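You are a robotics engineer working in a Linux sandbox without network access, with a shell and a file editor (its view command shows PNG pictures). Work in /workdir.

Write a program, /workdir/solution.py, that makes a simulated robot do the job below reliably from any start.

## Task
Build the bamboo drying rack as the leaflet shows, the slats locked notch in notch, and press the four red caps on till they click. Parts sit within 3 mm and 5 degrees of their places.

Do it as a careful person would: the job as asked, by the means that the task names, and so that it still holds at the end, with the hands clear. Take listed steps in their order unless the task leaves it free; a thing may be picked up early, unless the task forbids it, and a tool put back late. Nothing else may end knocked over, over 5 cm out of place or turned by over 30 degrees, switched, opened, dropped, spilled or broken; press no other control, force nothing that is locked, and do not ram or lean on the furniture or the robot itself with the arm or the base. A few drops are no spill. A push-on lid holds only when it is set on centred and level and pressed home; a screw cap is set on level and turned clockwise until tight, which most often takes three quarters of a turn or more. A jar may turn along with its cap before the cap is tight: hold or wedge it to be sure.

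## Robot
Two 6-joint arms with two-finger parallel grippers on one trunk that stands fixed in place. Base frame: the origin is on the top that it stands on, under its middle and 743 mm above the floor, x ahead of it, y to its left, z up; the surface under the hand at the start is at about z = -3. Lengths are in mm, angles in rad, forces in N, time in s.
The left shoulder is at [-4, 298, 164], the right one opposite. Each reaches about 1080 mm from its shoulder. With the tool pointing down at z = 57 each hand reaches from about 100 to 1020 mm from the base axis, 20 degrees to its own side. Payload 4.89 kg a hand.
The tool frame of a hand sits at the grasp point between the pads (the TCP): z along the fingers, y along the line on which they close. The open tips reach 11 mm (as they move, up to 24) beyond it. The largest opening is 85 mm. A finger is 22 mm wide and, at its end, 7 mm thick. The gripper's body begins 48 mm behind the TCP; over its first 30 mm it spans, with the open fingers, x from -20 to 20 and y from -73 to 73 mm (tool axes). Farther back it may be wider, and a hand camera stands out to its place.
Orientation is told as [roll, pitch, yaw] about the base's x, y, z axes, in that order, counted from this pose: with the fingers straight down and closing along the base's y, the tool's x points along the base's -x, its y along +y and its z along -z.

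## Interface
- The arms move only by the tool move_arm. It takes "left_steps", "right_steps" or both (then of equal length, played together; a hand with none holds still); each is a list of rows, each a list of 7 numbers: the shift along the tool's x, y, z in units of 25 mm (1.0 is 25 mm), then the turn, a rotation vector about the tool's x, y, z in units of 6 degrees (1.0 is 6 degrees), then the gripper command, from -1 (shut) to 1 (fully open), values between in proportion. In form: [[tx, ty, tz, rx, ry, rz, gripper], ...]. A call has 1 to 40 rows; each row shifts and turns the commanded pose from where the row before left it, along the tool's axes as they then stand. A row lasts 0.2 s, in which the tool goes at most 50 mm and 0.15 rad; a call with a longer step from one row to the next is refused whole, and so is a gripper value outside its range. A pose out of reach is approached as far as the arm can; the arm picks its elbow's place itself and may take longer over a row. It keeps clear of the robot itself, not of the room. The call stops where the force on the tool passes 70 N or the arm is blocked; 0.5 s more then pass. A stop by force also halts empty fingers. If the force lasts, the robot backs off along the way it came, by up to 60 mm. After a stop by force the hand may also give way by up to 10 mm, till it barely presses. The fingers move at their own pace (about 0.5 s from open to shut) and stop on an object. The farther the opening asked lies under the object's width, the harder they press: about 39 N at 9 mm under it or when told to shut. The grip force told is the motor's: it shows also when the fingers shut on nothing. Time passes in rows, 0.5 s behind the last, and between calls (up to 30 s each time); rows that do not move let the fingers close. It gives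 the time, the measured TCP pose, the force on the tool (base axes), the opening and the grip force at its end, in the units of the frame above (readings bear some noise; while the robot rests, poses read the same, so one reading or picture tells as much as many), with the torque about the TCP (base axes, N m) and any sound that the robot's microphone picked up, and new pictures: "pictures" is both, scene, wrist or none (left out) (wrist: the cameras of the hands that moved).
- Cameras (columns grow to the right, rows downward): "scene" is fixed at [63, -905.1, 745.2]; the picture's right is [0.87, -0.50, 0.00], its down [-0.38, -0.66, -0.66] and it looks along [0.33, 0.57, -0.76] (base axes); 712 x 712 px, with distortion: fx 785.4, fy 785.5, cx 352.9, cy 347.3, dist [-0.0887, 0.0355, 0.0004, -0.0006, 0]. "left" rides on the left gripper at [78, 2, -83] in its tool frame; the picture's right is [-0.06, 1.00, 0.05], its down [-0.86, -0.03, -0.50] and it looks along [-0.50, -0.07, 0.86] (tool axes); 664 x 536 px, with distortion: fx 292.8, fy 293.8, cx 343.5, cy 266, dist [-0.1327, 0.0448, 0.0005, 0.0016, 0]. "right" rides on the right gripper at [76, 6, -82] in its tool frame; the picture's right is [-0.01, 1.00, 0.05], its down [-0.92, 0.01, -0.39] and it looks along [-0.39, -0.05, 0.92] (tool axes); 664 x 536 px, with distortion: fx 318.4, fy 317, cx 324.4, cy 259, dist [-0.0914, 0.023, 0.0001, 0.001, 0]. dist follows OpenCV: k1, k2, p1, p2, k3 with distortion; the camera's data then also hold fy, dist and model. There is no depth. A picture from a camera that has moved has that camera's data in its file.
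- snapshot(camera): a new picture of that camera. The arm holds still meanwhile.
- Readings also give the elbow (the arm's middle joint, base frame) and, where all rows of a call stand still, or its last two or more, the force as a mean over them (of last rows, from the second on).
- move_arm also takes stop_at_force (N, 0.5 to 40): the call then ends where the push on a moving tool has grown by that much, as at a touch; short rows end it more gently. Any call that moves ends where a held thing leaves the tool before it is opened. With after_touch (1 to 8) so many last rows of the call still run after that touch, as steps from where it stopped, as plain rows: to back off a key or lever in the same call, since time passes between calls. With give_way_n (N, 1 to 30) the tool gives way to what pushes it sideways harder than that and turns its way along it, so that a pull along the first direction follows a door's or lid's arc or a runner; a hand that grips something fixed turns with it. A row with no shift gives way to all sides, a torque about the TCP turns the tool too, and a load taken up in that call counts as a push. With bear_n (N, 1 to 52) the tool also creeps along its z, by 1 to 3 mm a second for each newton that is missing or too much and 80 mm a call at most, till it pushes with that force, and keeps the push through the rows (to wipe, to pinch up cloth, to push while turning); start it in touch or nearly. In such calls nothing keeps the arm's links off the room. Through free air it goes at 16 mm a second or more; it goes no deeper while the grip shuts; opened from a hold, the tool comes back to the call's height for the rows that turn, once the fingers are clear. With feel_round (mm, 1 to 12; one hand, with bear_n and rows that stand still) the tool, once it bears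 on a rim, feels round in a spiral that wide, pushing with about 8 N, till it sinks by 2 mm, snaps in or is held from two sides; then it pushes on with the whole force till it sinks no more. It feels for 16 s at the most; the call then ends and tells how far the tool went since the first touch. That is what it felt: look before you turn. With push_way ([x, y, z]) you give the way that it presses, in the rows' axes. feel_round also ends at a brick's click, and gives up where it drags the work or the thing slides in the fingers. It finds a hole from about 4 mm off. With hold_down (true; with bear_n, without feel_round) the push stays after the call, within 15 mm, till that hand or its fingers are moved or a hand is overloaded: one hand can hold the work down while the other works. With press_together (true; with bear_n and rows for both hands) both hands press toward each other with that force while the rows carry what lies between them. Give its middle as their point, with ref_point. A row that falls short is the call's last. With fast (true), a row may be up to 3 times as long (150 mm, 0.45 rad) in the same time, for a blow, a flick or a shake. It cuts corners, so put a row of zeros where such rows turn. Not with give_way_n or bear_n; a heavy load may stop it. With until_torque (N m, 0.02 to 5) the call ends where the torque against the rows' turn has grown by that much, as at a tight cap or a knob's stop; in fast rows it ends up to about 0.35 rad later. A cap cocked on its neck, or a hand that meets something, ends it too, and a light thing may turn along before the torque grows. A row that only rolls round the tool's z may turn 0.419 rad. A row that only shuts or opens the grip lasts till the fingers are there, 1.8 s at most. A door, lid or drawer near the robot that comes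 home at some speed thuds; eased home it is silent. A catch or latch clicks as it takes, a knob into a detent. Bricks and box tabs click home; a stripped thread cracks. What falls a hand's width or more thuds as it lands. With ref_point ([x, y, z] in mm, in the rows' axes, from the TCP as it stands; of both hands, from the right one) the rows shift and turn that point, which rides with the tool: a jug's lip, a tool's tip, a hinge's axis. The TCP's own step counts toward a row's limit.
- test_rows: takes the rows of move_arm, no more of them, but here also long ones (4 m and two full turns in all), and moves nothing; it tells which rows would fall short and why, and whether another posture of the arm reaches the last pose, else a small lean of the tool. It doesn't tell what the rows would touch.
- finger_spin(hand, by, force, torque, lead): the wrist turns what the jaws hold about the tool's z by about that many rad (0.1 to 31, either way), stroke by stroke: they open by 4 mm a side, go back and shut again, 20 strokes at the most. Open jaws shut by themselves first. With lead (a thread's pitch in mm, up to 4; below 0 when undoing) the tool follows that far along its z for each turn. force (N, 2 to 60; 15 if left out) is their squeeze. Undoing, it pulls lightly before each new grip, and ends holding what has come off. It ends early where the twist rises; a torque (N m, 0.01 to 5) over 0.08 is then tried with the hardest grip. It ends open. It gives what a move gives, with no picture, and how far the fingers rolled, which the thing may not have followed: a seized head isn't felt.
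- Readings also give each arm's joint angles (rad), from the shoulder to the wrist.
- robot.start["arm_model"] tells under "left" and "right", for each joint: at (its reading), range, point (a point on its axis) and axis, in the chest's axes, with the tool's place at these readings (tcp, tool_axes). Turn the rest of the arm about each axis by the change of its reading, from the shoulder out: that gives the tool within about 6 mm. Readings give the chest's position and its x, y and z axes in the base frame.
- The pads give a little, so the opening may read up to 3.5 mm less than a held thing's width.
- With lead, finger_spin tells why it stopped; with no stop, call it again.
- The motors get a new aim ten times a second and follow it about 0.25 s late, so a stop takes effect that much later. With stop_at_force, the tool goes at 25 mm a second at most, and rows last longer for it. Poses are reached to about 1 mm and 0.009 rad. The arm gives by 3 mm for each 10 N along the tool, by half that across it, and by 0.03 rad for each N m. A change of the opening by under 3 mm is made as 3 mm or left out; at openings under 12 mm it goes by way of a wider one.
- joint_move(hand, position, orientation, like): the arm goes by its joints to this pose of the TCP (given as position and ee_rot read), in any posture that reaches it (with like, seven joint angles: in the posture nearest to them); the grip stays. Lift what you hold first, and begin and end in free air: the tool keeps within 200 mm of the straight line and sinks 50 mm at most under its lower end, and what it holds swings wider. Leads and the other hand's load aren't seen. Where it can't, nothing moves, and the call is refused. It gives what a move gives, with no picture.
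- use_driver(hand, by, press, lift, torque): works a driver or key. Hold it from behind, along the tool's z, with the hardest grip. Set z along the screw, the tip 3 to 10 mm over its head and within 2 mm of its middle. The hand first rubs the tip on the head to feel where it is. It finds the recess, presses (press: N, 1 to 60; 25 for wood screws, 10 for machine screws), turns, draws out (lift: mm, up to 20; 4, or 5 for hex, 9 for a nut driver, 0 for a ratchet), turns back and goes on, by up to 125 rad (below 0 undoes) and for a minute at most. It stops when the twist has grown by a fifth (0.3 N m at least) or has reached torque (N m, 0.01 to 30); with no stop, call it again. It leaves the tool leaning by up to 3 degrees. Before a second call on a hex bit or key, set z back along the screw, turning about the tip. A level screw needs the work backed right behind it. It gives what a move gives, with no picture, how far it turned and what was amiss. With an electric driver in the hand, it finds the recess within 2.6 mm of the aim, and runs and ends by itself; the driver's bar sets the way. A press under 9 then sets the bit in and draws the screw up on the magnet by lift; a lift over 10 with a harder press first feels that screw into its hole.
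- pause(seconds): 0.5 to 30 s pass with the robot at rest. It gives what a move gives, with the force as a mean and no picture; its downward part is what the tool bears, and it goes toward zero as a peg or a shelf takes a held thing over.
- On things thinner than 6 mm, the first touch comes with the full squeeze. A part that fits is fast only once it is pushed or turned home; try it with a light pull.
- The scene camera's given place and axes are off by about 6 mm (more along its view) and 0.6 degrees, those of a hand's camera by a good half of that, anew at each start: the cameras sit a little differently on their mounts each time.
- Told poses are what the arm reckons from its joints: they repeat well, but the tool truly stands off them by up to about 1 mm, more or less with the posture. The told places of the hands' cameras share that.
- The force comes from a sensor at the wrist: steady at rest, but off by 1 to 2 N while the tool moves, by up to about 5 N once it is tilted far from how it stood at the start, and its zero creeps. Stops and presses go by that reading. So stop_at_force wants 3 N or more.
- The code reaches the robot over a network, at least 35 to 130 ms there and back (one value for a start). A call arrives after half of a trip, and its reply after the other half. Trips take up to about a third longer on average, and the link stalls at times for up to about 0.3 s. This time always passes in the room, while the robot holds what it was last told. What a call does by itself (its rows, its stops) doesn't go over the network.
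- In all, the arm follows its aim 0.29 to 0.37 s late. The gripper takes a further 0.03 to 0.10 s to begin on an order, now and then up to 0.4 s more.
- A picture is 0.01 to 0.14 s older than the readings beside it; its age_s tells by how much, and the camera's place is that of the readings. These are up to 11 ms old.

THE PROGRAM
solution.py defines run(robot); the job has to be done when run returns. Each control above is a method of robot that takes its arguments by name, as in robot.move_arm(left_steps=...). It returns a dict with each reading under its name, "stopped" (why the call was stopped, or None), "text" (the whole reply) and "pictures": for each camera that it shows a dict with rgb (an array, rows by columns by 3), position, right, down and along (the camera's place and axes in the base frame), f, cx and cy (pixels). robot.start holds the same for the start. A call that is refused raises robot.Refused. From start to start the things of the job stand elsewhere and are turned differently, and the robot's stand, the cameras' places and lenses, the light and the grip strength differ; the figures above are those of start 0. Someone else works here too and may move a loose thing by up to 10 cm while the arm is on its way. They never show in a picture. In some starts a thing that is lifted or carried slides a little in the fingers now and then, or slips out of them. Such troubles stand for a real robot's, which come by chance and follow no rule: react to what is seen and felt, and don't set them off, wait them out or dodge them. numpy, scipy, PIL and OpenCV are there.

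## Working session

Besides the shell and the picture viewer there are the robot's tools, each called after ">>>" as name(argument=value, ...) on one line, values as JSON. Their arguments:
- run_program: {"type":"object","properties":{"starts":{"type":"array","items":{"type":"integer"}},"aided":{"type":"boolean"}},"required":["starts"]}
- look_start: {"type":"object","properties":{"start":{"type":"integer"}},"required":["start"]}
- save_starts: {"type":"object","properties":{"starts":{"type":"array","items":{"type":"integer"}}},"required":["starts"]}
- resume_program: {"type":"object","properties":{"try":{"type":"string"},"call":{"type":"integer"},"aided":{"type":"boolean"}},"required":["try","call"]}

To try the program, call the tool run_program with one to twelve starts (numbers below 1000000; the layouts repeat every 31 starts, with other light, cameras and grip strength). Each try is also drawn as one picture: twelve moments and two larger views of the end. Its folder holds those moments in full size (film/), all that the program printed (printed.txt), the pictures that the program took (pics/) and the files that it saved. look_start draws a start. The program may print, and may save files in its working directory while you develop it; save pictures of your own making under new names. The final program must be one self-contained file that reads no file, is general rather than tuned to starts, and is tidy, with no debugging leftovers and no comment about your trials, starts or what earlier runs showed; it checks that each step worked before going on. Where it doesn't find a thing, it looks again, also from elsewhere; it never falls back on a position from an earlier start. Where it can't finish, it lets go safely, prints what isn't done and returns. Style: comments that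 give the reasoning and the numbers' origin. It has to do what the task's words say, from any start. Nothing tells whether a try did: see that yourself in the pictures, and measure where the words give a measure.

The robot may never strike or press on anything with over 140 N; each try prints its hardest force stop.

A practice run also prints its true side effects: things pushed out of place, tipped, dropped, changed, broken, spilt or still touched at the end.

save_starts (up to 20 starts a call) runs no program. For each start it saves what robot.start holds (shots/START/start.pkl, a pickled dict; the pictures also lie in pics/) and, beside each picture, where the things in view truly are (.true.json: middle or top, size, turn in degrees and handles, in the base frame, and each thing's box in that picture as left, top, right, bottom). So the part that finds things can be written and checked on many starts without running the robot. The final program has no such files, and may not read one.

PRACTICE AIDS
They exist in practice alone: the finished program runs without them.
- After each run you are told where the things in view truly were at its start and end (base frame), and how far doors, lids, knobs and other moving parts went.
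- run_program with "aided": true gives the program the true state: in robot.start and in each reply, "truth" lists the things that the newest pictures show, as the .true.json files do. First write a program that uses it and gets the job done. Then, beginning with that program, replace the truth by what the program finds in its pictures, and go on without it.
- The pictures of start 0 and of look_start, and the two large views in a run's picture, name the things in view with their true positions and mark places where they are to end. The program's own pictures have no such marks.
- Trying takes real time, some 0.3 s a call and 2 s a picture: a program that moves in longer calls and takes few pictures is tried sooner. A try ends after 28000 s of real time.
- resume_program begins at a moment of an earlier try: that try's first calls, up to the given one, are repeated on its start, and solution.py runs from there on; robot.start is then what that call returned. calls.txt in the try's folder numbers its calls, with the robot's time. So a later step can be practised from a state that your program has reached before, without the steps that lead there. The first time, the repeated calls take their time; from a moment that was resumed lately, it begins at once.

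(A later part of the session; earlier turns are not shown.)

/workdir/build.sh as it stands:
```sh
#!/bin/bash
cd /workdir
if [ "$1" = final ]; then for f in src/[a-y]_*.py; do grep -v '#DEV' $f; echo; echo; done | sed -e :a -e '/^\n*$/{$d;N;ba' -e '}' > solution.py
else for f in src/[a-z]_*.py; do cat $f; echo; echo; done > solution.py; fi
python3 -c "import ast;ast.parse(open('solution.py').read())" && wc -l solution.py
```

```bash
cd /workdir && sed -n 1,260p src/d_job.py
```

```text
# ------------------------------------------------------------------ the job

COUNT = {"long": 4, "short": 4, "rail": 2, "cap": 4}
NAME = {"long": "long slat", "short": "short slat", "rail": "rail", "cap": "cap"}
HIGH = 350.0  # TCP height at which a hand passes over all that stands on the table (leaflets: 265)
SURVEY_Z = 430.0  # from here a camera's 90 degrees span the table's depth
LOOK = 130.0  # TCP height over the table for a look at one part
ON_TABLE = np.array([15, 8, 0.3, 0.001, 0.001, 0.05])  # slack of a fit that keeps a body level
TIP_GAP = 2.5  # the finger tips stay this far over a part's underside
# A bar is held this far from its middle: between two notches, so that the fingers pass between the
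# slats below, and with the camera over its end.
HOLD_X = {"long": 50, "short": 40, "rail": 45, "cap": 0}
ASIDE = {"long": 40, "short": 26, "rail": 30, "cap": 0}  # so far off its seat, that end shows against the table
# So near its seat a part can only go home: a short slat's teeth are then between the long slats,
# and a cap is on its peg.
ENGAGED = {"long": 2.5, "short": 8.0, "rail": 2.5, "cap": 7.0}


def hold_at(x, lean):
    """The tool's pose in a part's axes when it holds the part at x, leaning along it."""
    return shift(x, 0, TIP_GAP + 11 * abs(np.sin(lean))) @ turn(y=lean) @ shift(z=tip_reach(0)) @ DOWN


def spins(kind):
    """The turns that leave a part looking the same."""
    return [turn(z=angle) for angle in np.radians(np.arange(0, 360, 15 if kind == "cap" else 180))]


class Job:
    def __init__(self, robot):
        self.arms = {hand: Arm(robot, hand) for hand in ("right", "left")}
        self.active = None  # the arm that is out of its parking place
        self.frame = None
        self.seated = []  # parts in the rack, in the frame's axes
        self.loose = []  # parts seen lying about, in the base frame
        self.vacated = []  # where parts were taken from: known to be bare table

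    @property
    def table(self):
        return self.frame.pose[2, 3]

    @property
    def scale(self):
        return self.frame.scale

    @property
    def rack(self):
        return [self.frame] + [part.at(self.frame.pose @ part.pose) for part in self.seated]

    def seats(self):
        """The leaflet's steps: every part at its place in the frame's axes."""
        places = ([("long", 0, y, 0) for y in LONG_SEATS] + [("short", x, 0, np.pi / 2) for x in SHORT_SEATS]
                  + [("rail", 0, y, 0) for y in (-PEG_Y, PEG_Y)]
                  + [("cap", x, y, 0) for x in (-PEG_X, PEG_X) for y in (-PEG_Y, PEG_Y)])
        return [Body(kind, flat(*np.array([x, y, SEAT_Z[kind]]) * self.scale, yaw), self.scale)
                for kind, x, y, yaw in places]

    def around(self, part):
        """All that is known to be on the table besides this part."""
        return self.rack + [other for other in self.loose if other.kind != part.kind or not other.overlaps(part)]

    # ---------------------------------------------------------- getting about

    def leave_start(self, arm):
        """Park a hand that may start out beside the table: it swings in close to its own base."""
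        goals = [at_height(arm.aim, HIGH)]
        dx, dy = arm.aim[:2, 3] - arm.base
        bearing = np.arctan2(dy, dx)
        if arm.side * bearing > 0.2:
            goals += [shift(*arm.base + 210 * np.array([np.cos(angle), np.sin(angle)]), HIGH) @ turn(*rotvec(arm.aim))
                      for angle in np.linspace(bearing, 0, 6)]
        arm.go(*goals, upright(300, 380 * arm.side, HIGH, 0))

    def use(self, arm):
        """Only one arm works at a time; the other waits in front of its own base."""
        if self.active not in (None, arm):
            self.active.go(*self.active.route(upright(300, 380 * self.active.side, HIGH, 0)))
        self.active = arm
        return arm

    def reaches(self, arm, *tools):
        """Can this arm come down to these tool poses, one after the other, with 8 mm to spare?"""
        return (all(abs(arm.wrist_turn(tool)) < 2.85 and 200 < arm.wrist_radius(tool) < 930
                    and arm.shelf_gap(tool) > SHELF_ROOM for tool in tools)
                and self.use(arm).can_follow(arm.route(at_height(tools[0], self.table + LOOK))
                                             + [shift(z=-8) @ tool for tool in tools]))

    # ---------------------------------------------------------- looking

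    def views(self, hand, *viewpoints):
        """Pictures from those of the viewpoints (x, y, z, yaw and slant in degrees) that the arm can get to."""
        arm, pictures = self.use(self.arms[hand]), []
        for x, y, z, yaw, slant in viewpoints:
            goal = arm.viewpoint(x, y, z, *np.radians([yaw, slant]))
            goals = arm.route(goal) if arm.aim[2, 3] < 160 or arm.shelf_gap(arm.aim) < 30 else [goal]
            if arm.can_follow([arm.aim, *goals]):
                pictures.append(arm.look(*goals))
        return pictures

    def overview(self, dx=0):
        """Pictures that show each place on the table twice or more, in a zigzag from left to right."""
        right = self.arms["right"]

        def line(*stops):
            return [(x + dx, y, SURVEY_Z, 90, slant) for x, y, slant in stops]

        pictures = self.views("left", *line((400, 170, 10), (330, 330, 10)))
        pictures += self.views("right", *line((330, 20, 10), (400, -130, 10), (330, -260, 0)))
        for y in (-260, -190):  # looking outward from well inside the table, where no shelf can be
            outward = self.views("right", *line((280, y, -35), (365, y, -35), (450, y, -35)))
            if right.shelf is None:
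                right.shelf = find_shelf(outward, 0)
                say('shelf', right.shelf is not None and (right.shelf[:2, 3], np.degrees(heading(right.shelf))))  #DEV
            if right.shelf is not None:
                return pictures + outward[::2] + self.views("right", *line((400, -400, -10), (330, -500, -15)))
        return pictures + outward

    def measure(self):
        """Find the frame, the table's height, the kit's size, how the cameras sit, and the parts."""
        pictures = self.overview()
        score, frame = max((find_frame(picture, -5, (0.93, 0.97, 1.01, 1.05, 1.09)) for picture in pictures[:5]),
                           key=lambda found: found[0])
        if score < 0.8:
            raise Trouble("no frame in view")
        x, y = frame.pose[:2, 3]
        close = []
        for hand, side in (("right", -1), ("left", 1)):
            close += self.views(hand, (x + 20, y - 20 * side, 300, 90 * side, 12), (x - 10, y, 280, 0, 12),
                                (x + 20, y + 60 * side, 260, -90 * side, 25))
        frame, errors = calibrate(frame, pictures + close, dict.fromkeys(self.arms, np.eye(4)), 10)
        say('calibrated', frame.pose[:3, 3], frame.match, score, len(pictures), len(close))  #DEV
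        if frame.match < 0.65:
            raise Trouble("the pictures don't agree on the frame's place")

        # Pictures give the table's height to a few mm, a touch inside the frame to half a mm.
        arm = self.active
        arm.asked = 0
        arm.go(upright(x, y, frame.pose[2, 3] + LOOK, -np.pi / 2))
        arm.move([at_height(arm.aim, frame.pose[2, 3] + tip_reach(0) + 12)], pace=5, stop_at_force=6)
        table = self.touch(arm, 26, 4)
        arm.go(at_height(arm.aim, table + LOOK))
        arm.asked = OPEN
        if abs(table - frame.pose[2, 3]) > 8:
            raise Trouble("the table isn't felt where the pictures show it")
        self.frame, errors = calibrate(frame.at(at_height(frame.pose, table)), pictures + close, errors, 0.3)
        say('calibrated', self.frame.pose[:3, 3], self.frame.match, self.scale)  #DEV
        for hand, error in errors.items():
            self.arms[hand].mount_error = error
        self.take_stock(pictures)

    @staticmethod
    def touch(arm, depth, force):
        """Lower the shut fingers till they bear on something; gives its height."""
        arm.feel(shift(z=-depth) @ arm.aim, force)
        return arm.tool[2, 3] - tip_reach(0)

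    def take_stock(self, pictures):
        """Find the parts that aren't in the rack yet. A part counts only if two pictures show it at
        the same place, which rules out those printed on the slanting leaflet."""
        self.loose = []
        for kind in COUNT:
            missing = COUNT[kind] - sum(part.kind == kind for part in self.seated)
            known, found = self.rack + [part for part in self.loose if part.kind == "rail"], []
            for picture in pictures if missing else ():
                for guess in guesses(picture, kind, self.table, self.scale, known):
                    part = fit(guess, [picture], ON_TABLE, known)
                    if shows(picture, part, known) and all(norm(part.middle - seen.middle) > 4 for _, seen in found):
                        views = [view for view in pictures if shows(view, part, known)]
                        if len(views) > 1:
                            part = fit(part, views, ON_TABLE, known, 4)
                            found.append((part.match + 0.1 * min(len(views), 4), part))
            parts = []
            for _, part in sorted(found, key=lambda entry: -entry[0]):
                if not any(other.overlaps(part) for other in parts):
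                    parts.append(part)
                    say('  found', kind, part.pose[:2, 3], part.match, round((_ - part.match) * 10))  #DEV
            self.loose += parts[:missing]

    def track_frame(self, pictures, others=(), guess=None):
        """Fit the rack to the pictures and keep its place. Gives the fit, or None if it isn't there."""
        guess = guess or self.frame
        frame = fit(guess, pictures, [10, 10, 0.3, 0.002, 0.002, 0.05], others, 8, riders=self.seated)
        say('  frame', untwist(inverse(self.frame.pose) @ frame.pose) * MR, frame.match)  #DEV
        dump(pictures[-1], [frame, *others] + [p.at(frame.pose @ p.pose) for p in self.seated])  #DEV
        if frame.match < 0.55:
            return None
        self.frame = self.frame.at(flat(*frame.pose[:2, 3], self.table, heading(frame.pose)))
        return frame

    def locate_frame(self, pictures, others=()):
        """Find the rack in pictures from high up, wherever it has been moved to."""
        if self.track_frame(pictures, others):
            return True
        colours = {"frame"} | {part.kind for part in self.seated if part.kind == "rail"}
        found = [find_frame(picture, self.table, [self.scale], colours, others) for picture in pictures[:5]]
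        for _, guess in sorted(found, key=lambda entry: -entry[0]):
            if np.cos(heading(guess.pose) - heading(self.frame.pose)) < 0:
                guess.pose = guess.pose @ turn(z=np.pi)
            if self.track_frame(pictures, others, guess):
                return True
        return False

    def seek_frame(self, arm):
        """Rise with the part in hand and look for the rack."""
        y = self.frame.pose[1, 3]
        for goal in (at_height(arm.aim, HIGH), upright(LANE, y - 90, HIGH, 0), upright(LANE, y + 90, HIGH, 0)):
            goals = arm.route(goal, arm.held.pose)
            if arm.can_follow(goals) and self.locate_frame([arm.look(*goals)], [arm.load]):
                return
        raise Trouble("the frame isn't in view")

    # ---------------------------------------------------------- planning

    def usual_hold(self, arm, kind):
        """The hold for building. It leans just enough to put the camera 4 mm short of the bar's end:
        the end face is then hidden, and the end shows as a single edge."""
        x = HOLD_X[kind] * self.scale
        overhang = 0 if kind == "cap" else x + arm.mount[0, 3] + 4 - SIZE[kind][0] * self.scale / 2
        return hold_at(-x, max(0, overhang) / (tip_reach(0) - arm.mount[2, 3]))

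    def finger_room(self, tool, part):
        """The least gap between the fingers, opened for this part, and the things around it."""
        y = part.size[1] / 2 + 4
        points = apply(tool, [(x, side * out, z) for x in (-11, 0, 11) for side in (-1, 1)
                              for out, z in ((y, 23), (y + 7.5, 23), (y + 13, 8), (y + 17, -15), (y + 25, -30))])
        return min(other.gap(points) for other in self.around(part))

    def hover(self, seat):
        """Where a part is held for the last look: 20 mm higher than the pegs, and a little aside."""
        lift = (SIZE["frame"][2] - SEAT_Z[seat.kind]) * self.scale + 20
        return self.frame.pose @ seat.pose @ shift(ASIDE[seat.kind] * self.scale, 0, lift)

    def top_of(self, seat):
        """The tool's pose when its shut tips touch the middle of a seated part."""
        return self.frame.pose @ seat.pose @ shift(z=seat.size[2] + tip_reach(0)) @ DOWN

    def reaches_seat(self, arm, seat, hold):
        return self.reaches(arm, self.hover(seat) @ hold, self.frame.pose @ seat.pose @ hold, self.top_of(seat))

    def plan(self, part, seat):
        """The arm that can both take the part and seat it, and which way round for each; or None."""
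        y = 0.7 * part.pose[1, 3] + 0.3 * (self.frame.pose @ seat.pose)[1, 3]
        for arm in sorted(self.arms.values(), key=lambda arm: -arm.side * y - 80 * (arm is self.active)):
            hold = self.usual_hold(arm, part.kind)

            def pick_cost(turned):
                # The camera stands out from the hand: keep it on the robot's side, off the leaflet.
                tool = turned.pose @ hold
                return abs(heading(tool @ DOWN)) + max(0, 4 - self.finger_room(tool, part))

            def seat_cost(turned):
                tool = self.frame.pose @ turned.pose @ hold
                blind = norm((tool @ arm.mount)[:2, 3] - self.frame.pose[:2, 3]) / 15  # a camera outside the frame
                return abs(arm.wrist_turn(tool)) + blind * (part.kind == "cap")

            parts = sorted((part.at(part.pose @ spin) for spin in spins(part.kind)), key=pick_cost)
            seats = sorted((seat.at(seat.pose @ spin) for spin in spins(part.kind)), key=seat_cost)
            taken = next((turned for turned in parts if self.finger_room(turned.pose @ hold, part) > 0
                          and self.reaches(arm, turned.pose @ hold)), None)
            seated = taken and next((turned for turned in seats if self.reaches_seat(arm, turned, hold)), None)
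```

```bash
cd /workdir && sed -n 260,520p src/d_job.py
```

```text
            seated = taken and next((turned for turned in seats if self.reaches_seat(arm, turned, hold)), None)
            if seated:
                return arm, taken, seated
        return None

    def any_hold(self, part):
        """Some arm and hold for a part that lies awkwardly, as near its middle and as upright as can be."""
        reach = max(0, part.size[0] / 2 - 16)
        options = []
        for arm, spin, x, lean in itertools.product(self.arms.values(), spins(part.kind),
                                                    np.unique(np.linspace(-reach, reach, 13)), range(-15, 36, 5)):
            hold = spin @ hold_at(x, np.radians(lean))
            tool = part.pose @ hold
            cost = (abs(x) / 10 + abs(lean) / 3 + abs(heading(tool @ DOWN)) + 10 * (arm is not self.active)
                    + max(0, 3 * SHELF_ROOM - arm.shelf_gap(tool)) + 2 * max(0, 275 - arm.wrist_radius(tool))
                    + 10 * max(0, 3 - self.finger_room(tool, part)))
            options.append((cost, arm, hold))
        for _, arm, hold in sorted(options, key=lambda option: option[0]):
            if self.reaches(arm, part.pose @ hold):
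                return arm, hold
        raise Trouble("neither arm reaches the part")

    def free_spots(self, part):
        """The part as it would lie at the places that parts at least about as long have left."""
        spots = [part.at(left.pose) for left in reversed(self.vacated) if left.size[0] > part.size[0] - 15]
        return [spot for spot in spots
                if min(other.gap(np.linspace(*spot.ends, 21)) for other in self.rack + self.loose) > part.size[1] / 2 + 10]

    # ---------------------------------------------------------- handling a part

    def refind(self, part, picture):
        others = self.around(part)
        seen = fit(part, [picture], ON_TABLE * [1, 1, 1, 1, 1, 1e-3 if part.kind == "cap" else 1], others)
        share = colour_share(seen, picture, others)
        say('  part', untwist(inverse(part.pose) @ seen.pose) * MR, seen.match, share, seen.spread[0])  #DEV
        dump(picture, [seen])  #DEV
        if seen.match < 0.55 or share[0] < 0.5:
            raise Trouble("the part isn't where it was")
        return seen

    def pick(self, arm, part, hold):
        """Look at the part from above and again from close by, then take it."""
        _, width, height = part.size
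        self.use(arm).asked = OPEN
        part = self.refind(part, arm.look(*arm.route(at_height(part.pose @ hold, self.table + LOOK))))
        arm.asked = width + 8
        part = self.refind(part, arm.look(shift(z=height + 6) @ part.pose @ hold, pace=25))
        if arm.move([shift(z=height + 4) @ part.pose @ hold, part.pose @ hold], pace=2, stop_at_force=6):
            raise Trouble("the fingers met something beside the part")
        arm.grip(0)
        if abs(arm.opening - width) > 2.5:
            raise Trouble(f"the fingers shut to {arm.opening:.0f} mm, not to the part's {width:.0f}")
        self.loose = self.around(part)[len(self.rack):]
        self.vacated.append(part)
        # The pads square the part up and centre it; along them it stays as it lay.
        miss = untwist(inverse(arm.tool) @ part.pose @ hold)
        arm.held = part.at(twist(miss * [1, 0, 1, 0, 1, 0]) @ inverse(hold))

    def let_go(self, arm):
        """Open just enough to clear the part, so as not to push its neighbours, and rise."""
        arm.held = None
        arm.grip(arm.opening + 7.5)
        arm.go(shift(z=30) @ arm.aim, pace=10)

    def set_down(self, arm, spots):
        """Lay the held part at the first of these spots that the arm reaches."""
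        hold = inverse(arm.held.pose)
        for spot in spots:
            tools = sorted((spot.pose @ spin @ hold for spin in spins(spot.kind)), key=lambda tool: abs(arm.yaw(tool) - arm.yaw(arm.aim)))
            tool = next((tool for tool in tools if self.reaches(arm, tool)), None)
            if tool is None:
                continue
            arm.go(*arm.route(shift(z=SIZE["frame"][2] * self.scale + 20) @ tool, arm.held.pose), pace=30)
            if not arm.move([shift(z=10) @ tool], pace=5, stop_at_force=5):
                arm.feel(shift(z=-1) @ tool, 5)
            if arm.tool[2, 3] - tool[2, 3] < 6:
                self.loose.append(spot.at(tool @ arm.held.pose))
                self.let_go(arm)
                return self.loose[-1]
        raise Trouble("there is no free place for the part")

    def check_hold(self, arm, picture):
        """Measure how the part lies in the fingers now: it may slide between the pads and pivot about them."""
        part = arm.load
        slack = [3, 0.5, 0.5, 0.001, 0.001, 0.001] if part.kind == "cap" else [10, 1, 1.5, 0.003, 0.1, 0.01]
        seen = fit(part, [picture], slack, reach=24, pivot=apply(inverse(arm.held.pose), [0, 0, tip_reach(0) - 7]))
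        say('  held', untwist(inverse(part.pose) @ seen.pose) * MR, seen.match, seen.spread * MR, arm.opening)  #DEV
        if seen.match < 0.5 or seen.spread[0] > 1.5:
            raise Trouble("the part doesn't lie in the fingers as it was taken")
        arm.held = seen.at(inverse(arm.tool) @ seen.pose)

    def line_up(self, arm, seat):
        """Bring the held part over the mouth of its seat. Part and frame are measured in the same
        picture, so that the errors in the camera's and the arm's poses drop out."""
        for _ in range(3):
            picture = arm.look(*arm.route(self.hover(seat) @ inverse(arm.held.pose), arm.held.pose), pace=30)
            self.check_hold(arm, picture)
            frame = self.track_frame([picture], [arm.load])
            if frame:
                break
            self.seek_frame(arm)
            if not self.reaches_seat(arm, seat, inverse(arm.held.pose)):
                raise Trouble("the frame has been moved out of this hold's reach")
        else:
            raise Trouble("the frame can't be made out from close by")
        depth = (MOUTH_Z[seat.kind] - SEAT_Z[seat.kind]) * self.scale
        goal = shift(z=depth + 4) @ frame.pose @ seat.pose @ inverse(arm.held.pose)
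        arm.go(at_height(goal, arm.aim[2, 3]))
        arm.trim(goal)

    def insert(self, arm, seat):
        """Lower the lined-up part into its seat. Gives whether it went in; if not, it is lifted out again."""
        kind, target, above = seat.kind, self.frame.pose @ seat.pose, arm.aim
        grip_point = [inverse(arm.held.pose)[0, 3], 0, 0]

        def height():
            return apply(arm.load.pose, grip_point)[2] - target[2, 3]

        for _ in range(1 if kind == "rail" else 3):
            arm.feel(shift(z=-height() - 3.5) @ arm.aim, 10)
            say('  inserted', height(), arm.reading('force'))  #DEV
            if arm.opening < 5:
                raise Trouble("the part has left the fingers")
            if height() < ENGAGED[kind] * self.scale:
                break
            if kind == "cap":
                arm.move(still=STILL, bear_n=10, feel_round=5)
            else:
                # A slat caught by one end pivots in the fingers, till its other end rests on the floor
                # of its pocket (or, for a short one, on the long slats, 10 mm up). The hand is left
                # higher than halfway if it is the near end that is caught. Move away from that end.
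                near_end = height() > (8.0 if kind == "long" else 12.3) * self.scale
                arm.move([shift(*(1.4 if near_end else -1.4) * target[:3, 0]) @ arm.aim], pace=0.7)
        if -2.2 < height() < ENGAGED[kind] * self.scale:
            return True
        arm.go(at_height(arm.aim, above[2, 3]), pace=3)
        return False

    def bring(self, seat):
        """Take a part of the seat's kind and put it in. Gives the arm, and the seat as that arm faces it."""
        parts = sorted((part for part in self.loose if part.kind == seat.kind),
                       key=lambda part: norm(part.middle - self.frame.middle))
        if not parts:
            raise Trouble("no such part is in view")
        plan = next(filter(None, (self.plan(part, seat) for part in parts)), None)
        if not plan:
            # Too near an arm's base or the shelf for the usual hold: move it somewhere better first.
            spot = next((spot for spot in self.free_spots(parts[0])[::-1] if self.plan(spot, seat)), None)
            if not spot:
                raise Trouble("neither arm reaches both the part and its seat")
            arm, hold = self.any_hold(parts[0])
            say('relocate', arm.hand, hold[0, 3], np.degrees(np.arcsin(-hold[0, 2])), parts[0].pose[:2, 3], spot.pose[:2, 3], arm.shelf_gap(parts[0].pose @ hold))  #DEV
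            self.pick(arm, parts[0], hold)
            self.set_down(arm, [spot])
            return self.bring(seat)
        arm, part, seat = plan
        say(seat.kind, arm.hand, part.pose[:2, 3], np.degrees(heading(part.pose)), np.degrees(heading(self.frame.pose @ seat.pose)), arm.shelf_gap(part.pose @ self.usual_hold(arm, part.kind)))  #DEV
        self.pick(arm, part, self.usual_hold(arm, part.kind))
        for _ in range(3):
            self.line_up(arm, seat)
            if self.insert(arm, seat):
                self.let_go(arm)
                return arm, seat
        raise Trouble("the part doesn't go into its seat")

    def press(self, arm, seat):
        """Press the part home with the shut fingers, and feel that it stands at the right height."""
        top = self.top_of(seat)
        arm.asked = 0
        arm.go(*arm.route(at_height(top, max(arm.aim[2, 3], top[2, 3] + 16))), pace=20, still=STILL)
        arm.feel(shift(z=-6) @ top, 15)
        proud = arm.tool[2, 3] - top[2, 3]
        say('  proud', proud, arm.reading('force'))  #DEV
        for force in (25, 38, 52):  # push fits take up to 45 N
            if -2.5 < proud < 8 and (proud > 2 or seat.kind == "cap" and not arm.clicked):
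                arm.move(still=10, bear_n=force)
                proud = arm.tool[2, 3] - top[2, 3]
                say('  pressed', proud, arm.reading('force'))  #DEV
        arm.go(shift(z=20) @ arm.aim, pace=10)
        arm.asked = OPEN
        if abs(proud) > 2.5:
            raise Trouble(f"the part stands {proud:.0f} mm off its seat's height")
        picture = arm.look(at_height(arm.aim, self.table + LOOK + 10))
        self.seated.append(seat)
        self.track_frame([picture])

    # ---------------------------------------------------------- the whole

    def free_hand(self):
        """After trouble: set down what the hand holds, and lift it clear."""
        arm = self.active
        if arm.held and arm.opening > 5:
            self.set_down(arm, self.free_spots(arm.held))
        elif arm.asked == 0:
            self.let_go(arm)
        arm.go(at_height(arm.aim, max(arm.aim[2, 3], LOOK)), pace=20)
        arm.asked = OPEN

    def install(self, seat):
        for dx in (0, 35, -35, 0, None):
            try:
                for arm in self.arms.values():
                    arm.clicked = False
                return self.press(*self.bring(seat))
            except Trouble as trouble:
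                if dx is None:
                    raise
                print(f"{NAME[seat.kind]}: {trouble}; looking again")
                say('TROUBLE', trouble)  #DEV
                self.free_hand()
                pictures = self.overview(dx)
                self.locate_frame(pictures)
                self.take_stock(pictures)

    def build(self):
        for arm in self.arms.values():
            self.leave_start(arm)
        try:
            self.measure()
        except Trouble as trouble:
            print(f"{trouble}; looking again")
            self.free_hand()
            self.measure()
        for seat in self.seats():
            self.install(seat)

    def report(self):
        left = {kind: COUNT[kind] - sum(part.kind == kind for part in self.seated) for kind in COUNT}
        if any(left.values()):
            print("Not done. Still to fit: " + ", ".join(f"{n} x {NAME[kind]}" for kind, n in left.items() if n))
        else:
            print("The rack is built and its four caps are pressed on.")


def run(robot):
    robot = Recorder(robot)  #DEV
    job = Job(robot)
    for step in (job.build, job.free_hand, lambda: job.use(None)):
        try:
            step()
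        except Trouble as trouble:
            print(f"Stopped: {trouble}")
        except Exception as e:  #DEV
            import traceback; say(traceback.format_exc()); print('CRASH', repr(e))  #DEV
    job.report()
    robot.close()  #DEV
```

View /workdir/start0/pics/000_scene.png

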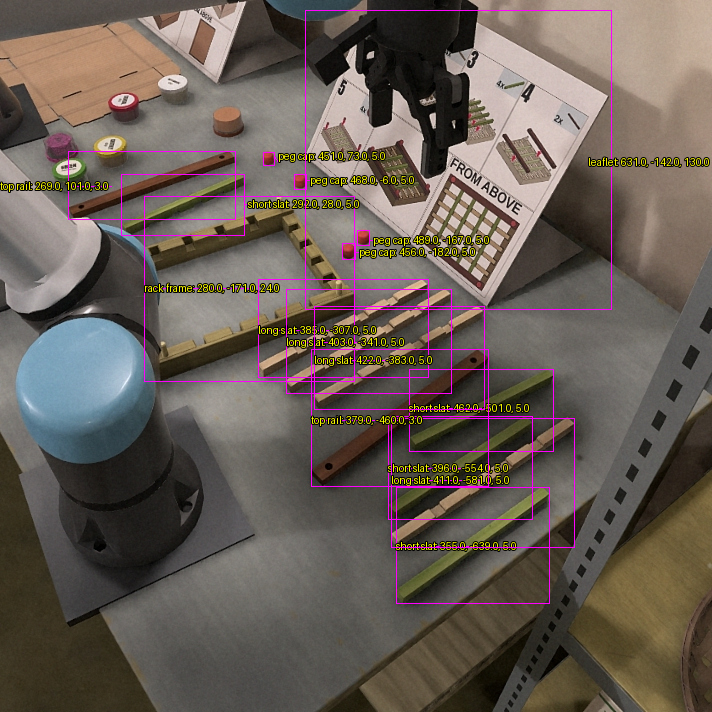

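```bash
cd /workdir && cat dev/ed.py dev/rec.py && ./build.sh && cut -c1-260 runs/015_start0/plan.txt | head -150
```

```text
def sub(f,a,b):
    f={'G':'a_geometry','V':'b_vision','A':'c_arm','J':'d_job','Z':'z_dev'}[f];f=f'/workdir/src/{f}.py'
    s=open(f).read();assert s.count(a)==1,(f,s.count(a),a);open(f,'w').write(s.replace(a,b))
from lib import *
from PIL import Image
class Run:
    def __init__(s,d):
        if not d.startswith('/'): d=sorted(glob.glob('/workdir/runs/'+(d if '_' in d else '*_start'+d)))[-1]
        s.d=d;s.calls={};s.fits={};f=open(d+'/rec.pkl','rb')
        while True:
            try:x=pickle.load(f)
            except Exception:break
            if x[0]=='call':s.calls[x[1]]=x[2:]
            else:s.fits.setdefault(x[1],[]).append(x[2:])
        s.err={};s.png={}
        for h in('left','right','scene'):
            F=sorted(glob.glob(d+f'/pics/*_{h}.png'),key=lambda f:int(f.split('/')[-1].split('_')[0]))
            s.png.update(zip([(n,h) for n,c in s.calls.items() if h in c[2].get('pictures',{})],F))
        for n,v in s.fits.items():
            h,pose,_=v[0]
            if h not in s.err and s.calls[n][2].get('pictures'): s.err[h]=inverse(s.pic(n).told)@pose
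    def rgb(s,n,h): return np.array(Image.open(s.png[n,h]).convert('RGB'))
    def pic(s,n,h=None):
        r=s.calls[n][2];h=h or [k for k in r['pictures'] if k!='scene'][0]
        return Picture(dict(r['pictures'][h],rgb=s.rgb(n,h)),h,toolpose(r,h),r[h+'_gripper_width'],s.err.get(h,np.eye(4)))
    def bodies(s,n,i=-1): return [Body(*b) for b in s.fits[n][i][2]] if n in s.fits else []
    def im(s,n,z=1.):
        B=s.bodies(n);im=draw(s.pic(n),B,2,B,mask=False);cv2.putText(im,str(n),(20,70),0,2,(255,255,255),4);return im
if __name__=='__main__':
    R=Run(sys.argv[1]);N=[int(a) for a in sys.argv[2:]];c=1 if len(N)==1 else 2 if len(N) in(2,4) else 3
    show([R.im(n) for n in N],c,{1:.7,2:.55,3:.4}[c])
1337 solution.py
0 (433, -695, 8) r r r r r r r r r r [cap [ 456. -182.] right x0 lean0 yaw6 gap305 r461 f14.6 spot=False] r r r
1 (223, -541, -7) r r r [long [ 205. -275.] right x10 lean25 yaw-6 gap63 r288 f46.1 spot=True] r(g24) [short [ 234. -367.] right x33 lean14 yaw-1 gap22 r274 f18.0 spot=True] [short [ 240. -411.] right x70 lean5 yaw-6 gap9 r271 f5.5 spot=True] [short [ 391. -45
2 (295, -495, -3.0) r r r r(g17) r [short [ 304. -326.] right x15 lean0 yaw-2 gap48 r276 f69.9 spot=True] [FAIL short [ 355. -427.] spot=True] [FAIL short [ 318. -481.] spot=True] l l r l r l
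3 (307, -536, -1) r r(f2.5) r r r r [short [ 240. -398.] right x35 lean14 yaw-9 gap58 r276 f17.4 spot=True] [short [ 283. -451.] right x-48 lean25 yaw-4 gap32 r279 f309.2 spot=True] l l l l r l
4 (413, -648, 7.0) r r r [long [ 340. -337.] right x0 lean0 yaw9 gap219 r292 f54.5 spot=True] r r r [FAIL short [ 540. -555.] spot=True] r l l l r r
5 (458, -635, 10.0) r r r r r r r r l l l l r r
6 (329, -541, 1.0) r l l r(g22) r r r r l [rail [ 356. -397.] right x0 lean0 yaw-5 gap67 r296 f275.4 spot=True] l l l l
7 None r(f2.9) r r r r r r r r l r r r r
8 (366, -551, 0.0) r r r r r r [short [ 284. -385.] right x30 lean5 yaw-7 gap98 r276 f88.4 spot=True] [FAIL short [ 408. -500.] spot=True] l l l l l l
9 (400, -506, 5.0) r r r r r(g24) r r r l l l l l r
10 (426, -585, 8.0) r r r r r r r r l l l l r l
11 (321, -581, -1.0) r r r r r r [short [ 284. -424.] right x31 lean5 yaw-3 gap80 r276 f49.7 spot=True] [short [ 338. -506.] right x-78 lean20 yaw-4 gap23 r294 f341.4 spot=True] l l l l l r
12 (444, -606, 8.0) r r r r r r r [short [ 566. -469.] right x-17 lean-10 yaw21 gap28 r455 f307.0 spot=True] l l r l l r
13 (286, -688, -1) r r [long [ 233. -293.] right x8 lean20 yaw-4 gap210 r289 f4.8 spot=True] [long [ 291. -332.] right x4 lean10 yaw-6 gap191 r289 f7.8 spot=True] r r(f3.0) r [short [ 151. -612.] right x8 lean20 yaw-9 gap27 r274 f335.4 spot=True] r l r r r r
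14 (316, -689, 2) r r r [long [ 305. -348.] right x2 lean5 yaw0 gap204 r277 f6.2 spot=True] r r [short [ 244. -400.] right x-8 lean-20 yaw13 gap190 r275 f120.2 spot=True] [short [ 326. -627.] right x-58 lean0 yaw-3 gap25 r291 f347.6 spot=True] r l r r r
15 (204, -554, -11.0) r r [long [ 267. -283.] right x4 lean10 yaw-9 gap75 r283 f4.3 spot=True] [long [ 294. -320.] right x-2 lean-5 yaw-7 gap57 r274 f28.7 spot=True] r [short [ 227. -365.] right x90 lean5 yaw-12 gap23 r277 f26.1 spot=True] [short [ 265. -432.]
16 (421, -620, 6.0) r(f2.0) r r r r r r(f1.2) r l l l r r r
17 (384, -541, 8.0) r r [long [288. 305.] right x24 lean14 yaw9 gap498 r802 f45.2 spot=True] [long [ 450. -456.] right x-114 lean-5 yaw14 gap12 r267 f47.3 spot=True] r r [short [ 264. -340.] right x18 lean10 yaw10 gap144 r278 f64.8 spot=True] [short [ 472. -40
18 None r r r [long [ 253. -269.] right x4 lean10 yaw1 gapinf r283 f11.3 spot=True] r r r r l l l l l l
19 (412, -565, 9.0) r r r r r r r(g21) [short [ 417. -492.] right x-72 lean0 yaw13 gap27 r299 f344.4 spot=True] l r r l l r
20 (433, -468, 11) r r r r r r r(g15) r l l l l l l
21 (434, -534, 9.0) r r r [long [ 329. -318.] right x0 lean0 yaw6 gap168 r287 f22.8 spot=True] r r r(g19) r l [rail [184. 232.] right x59 lean0 yaw-177 gap448 r680 f25.0 spot=True] l l l r
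22 None r r r r r r r r l [rail [277. 328.] left x4 lean10 yaw3 gapinf r277 f103.5 spot=True] l l l l
23 None r r r [long [ 212. -529.] right x11 lean29 yaw14 gapinf r291 f54.9 spot=True] l r r r l r r r r r
24 (325, -510, 5) r r l r(f1.7) [short [239. 292.] left x6 lean14 yaw4 gapinf r276 f13.7 spot=True] [short [288. 338.] left x-17 lean-5 yaw2 gapinf r278 f72.2 spot=True] [short [ 248. -292.] right x32 lean5 yaw11 gap93 r277 f6.0 spot=True] [short [ 293. -319.]
25 (358, -551, 2.0) l r r r r r r [short [ 350. -490.] right x39 lean-5 yaw-2 gap16 r280 f151.6 spot=True] r(f2.6) r r l l l
26 (279, -558, -5.0) r(f1.9) r [long [ 275. -276.] right x2 lean5 yaw-4 gap105 r277 f17.1 spot=True] [long [ 210. -320.] right x10 lean25 yaw-3 gap74 r278 f5.3 spot=True] r [short [ 223. -356.] right x24 lean20 yaw0 gap64 r276 f15.0 spot=True] [short [ 294. -4
27 (439, -468, 11) r r r r r(f1.9) r r r(g23) r l l l l l
28 (268, -616, -7.0) r r(f1.4) [long [ 299. -303.] right x-2 lean-5 yaw-9 gap135 r285 f19.0 spot=True] [long [ 312. -354.] right x2 lean5 yaw-6 gap111 r282 f12.8 spot=True] [short [ 298. -395.] right x18 lean5 yaw-10 gap97 r277 f18.3 spot=True] [short [ 286. -
29 (453, -594, 10.0) r r r r r r r r l l l l l r
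30 (310, -523, -6.0) r r r r r r [short [ 266. -291.] right x18 lean5 yaw-3 gap88 r275 f113.3 spot=True] [short [ 388. -459.] right x-93 lean5 yaw-10 gap8 r258 f324.7 spot=True] r l l r r l
```

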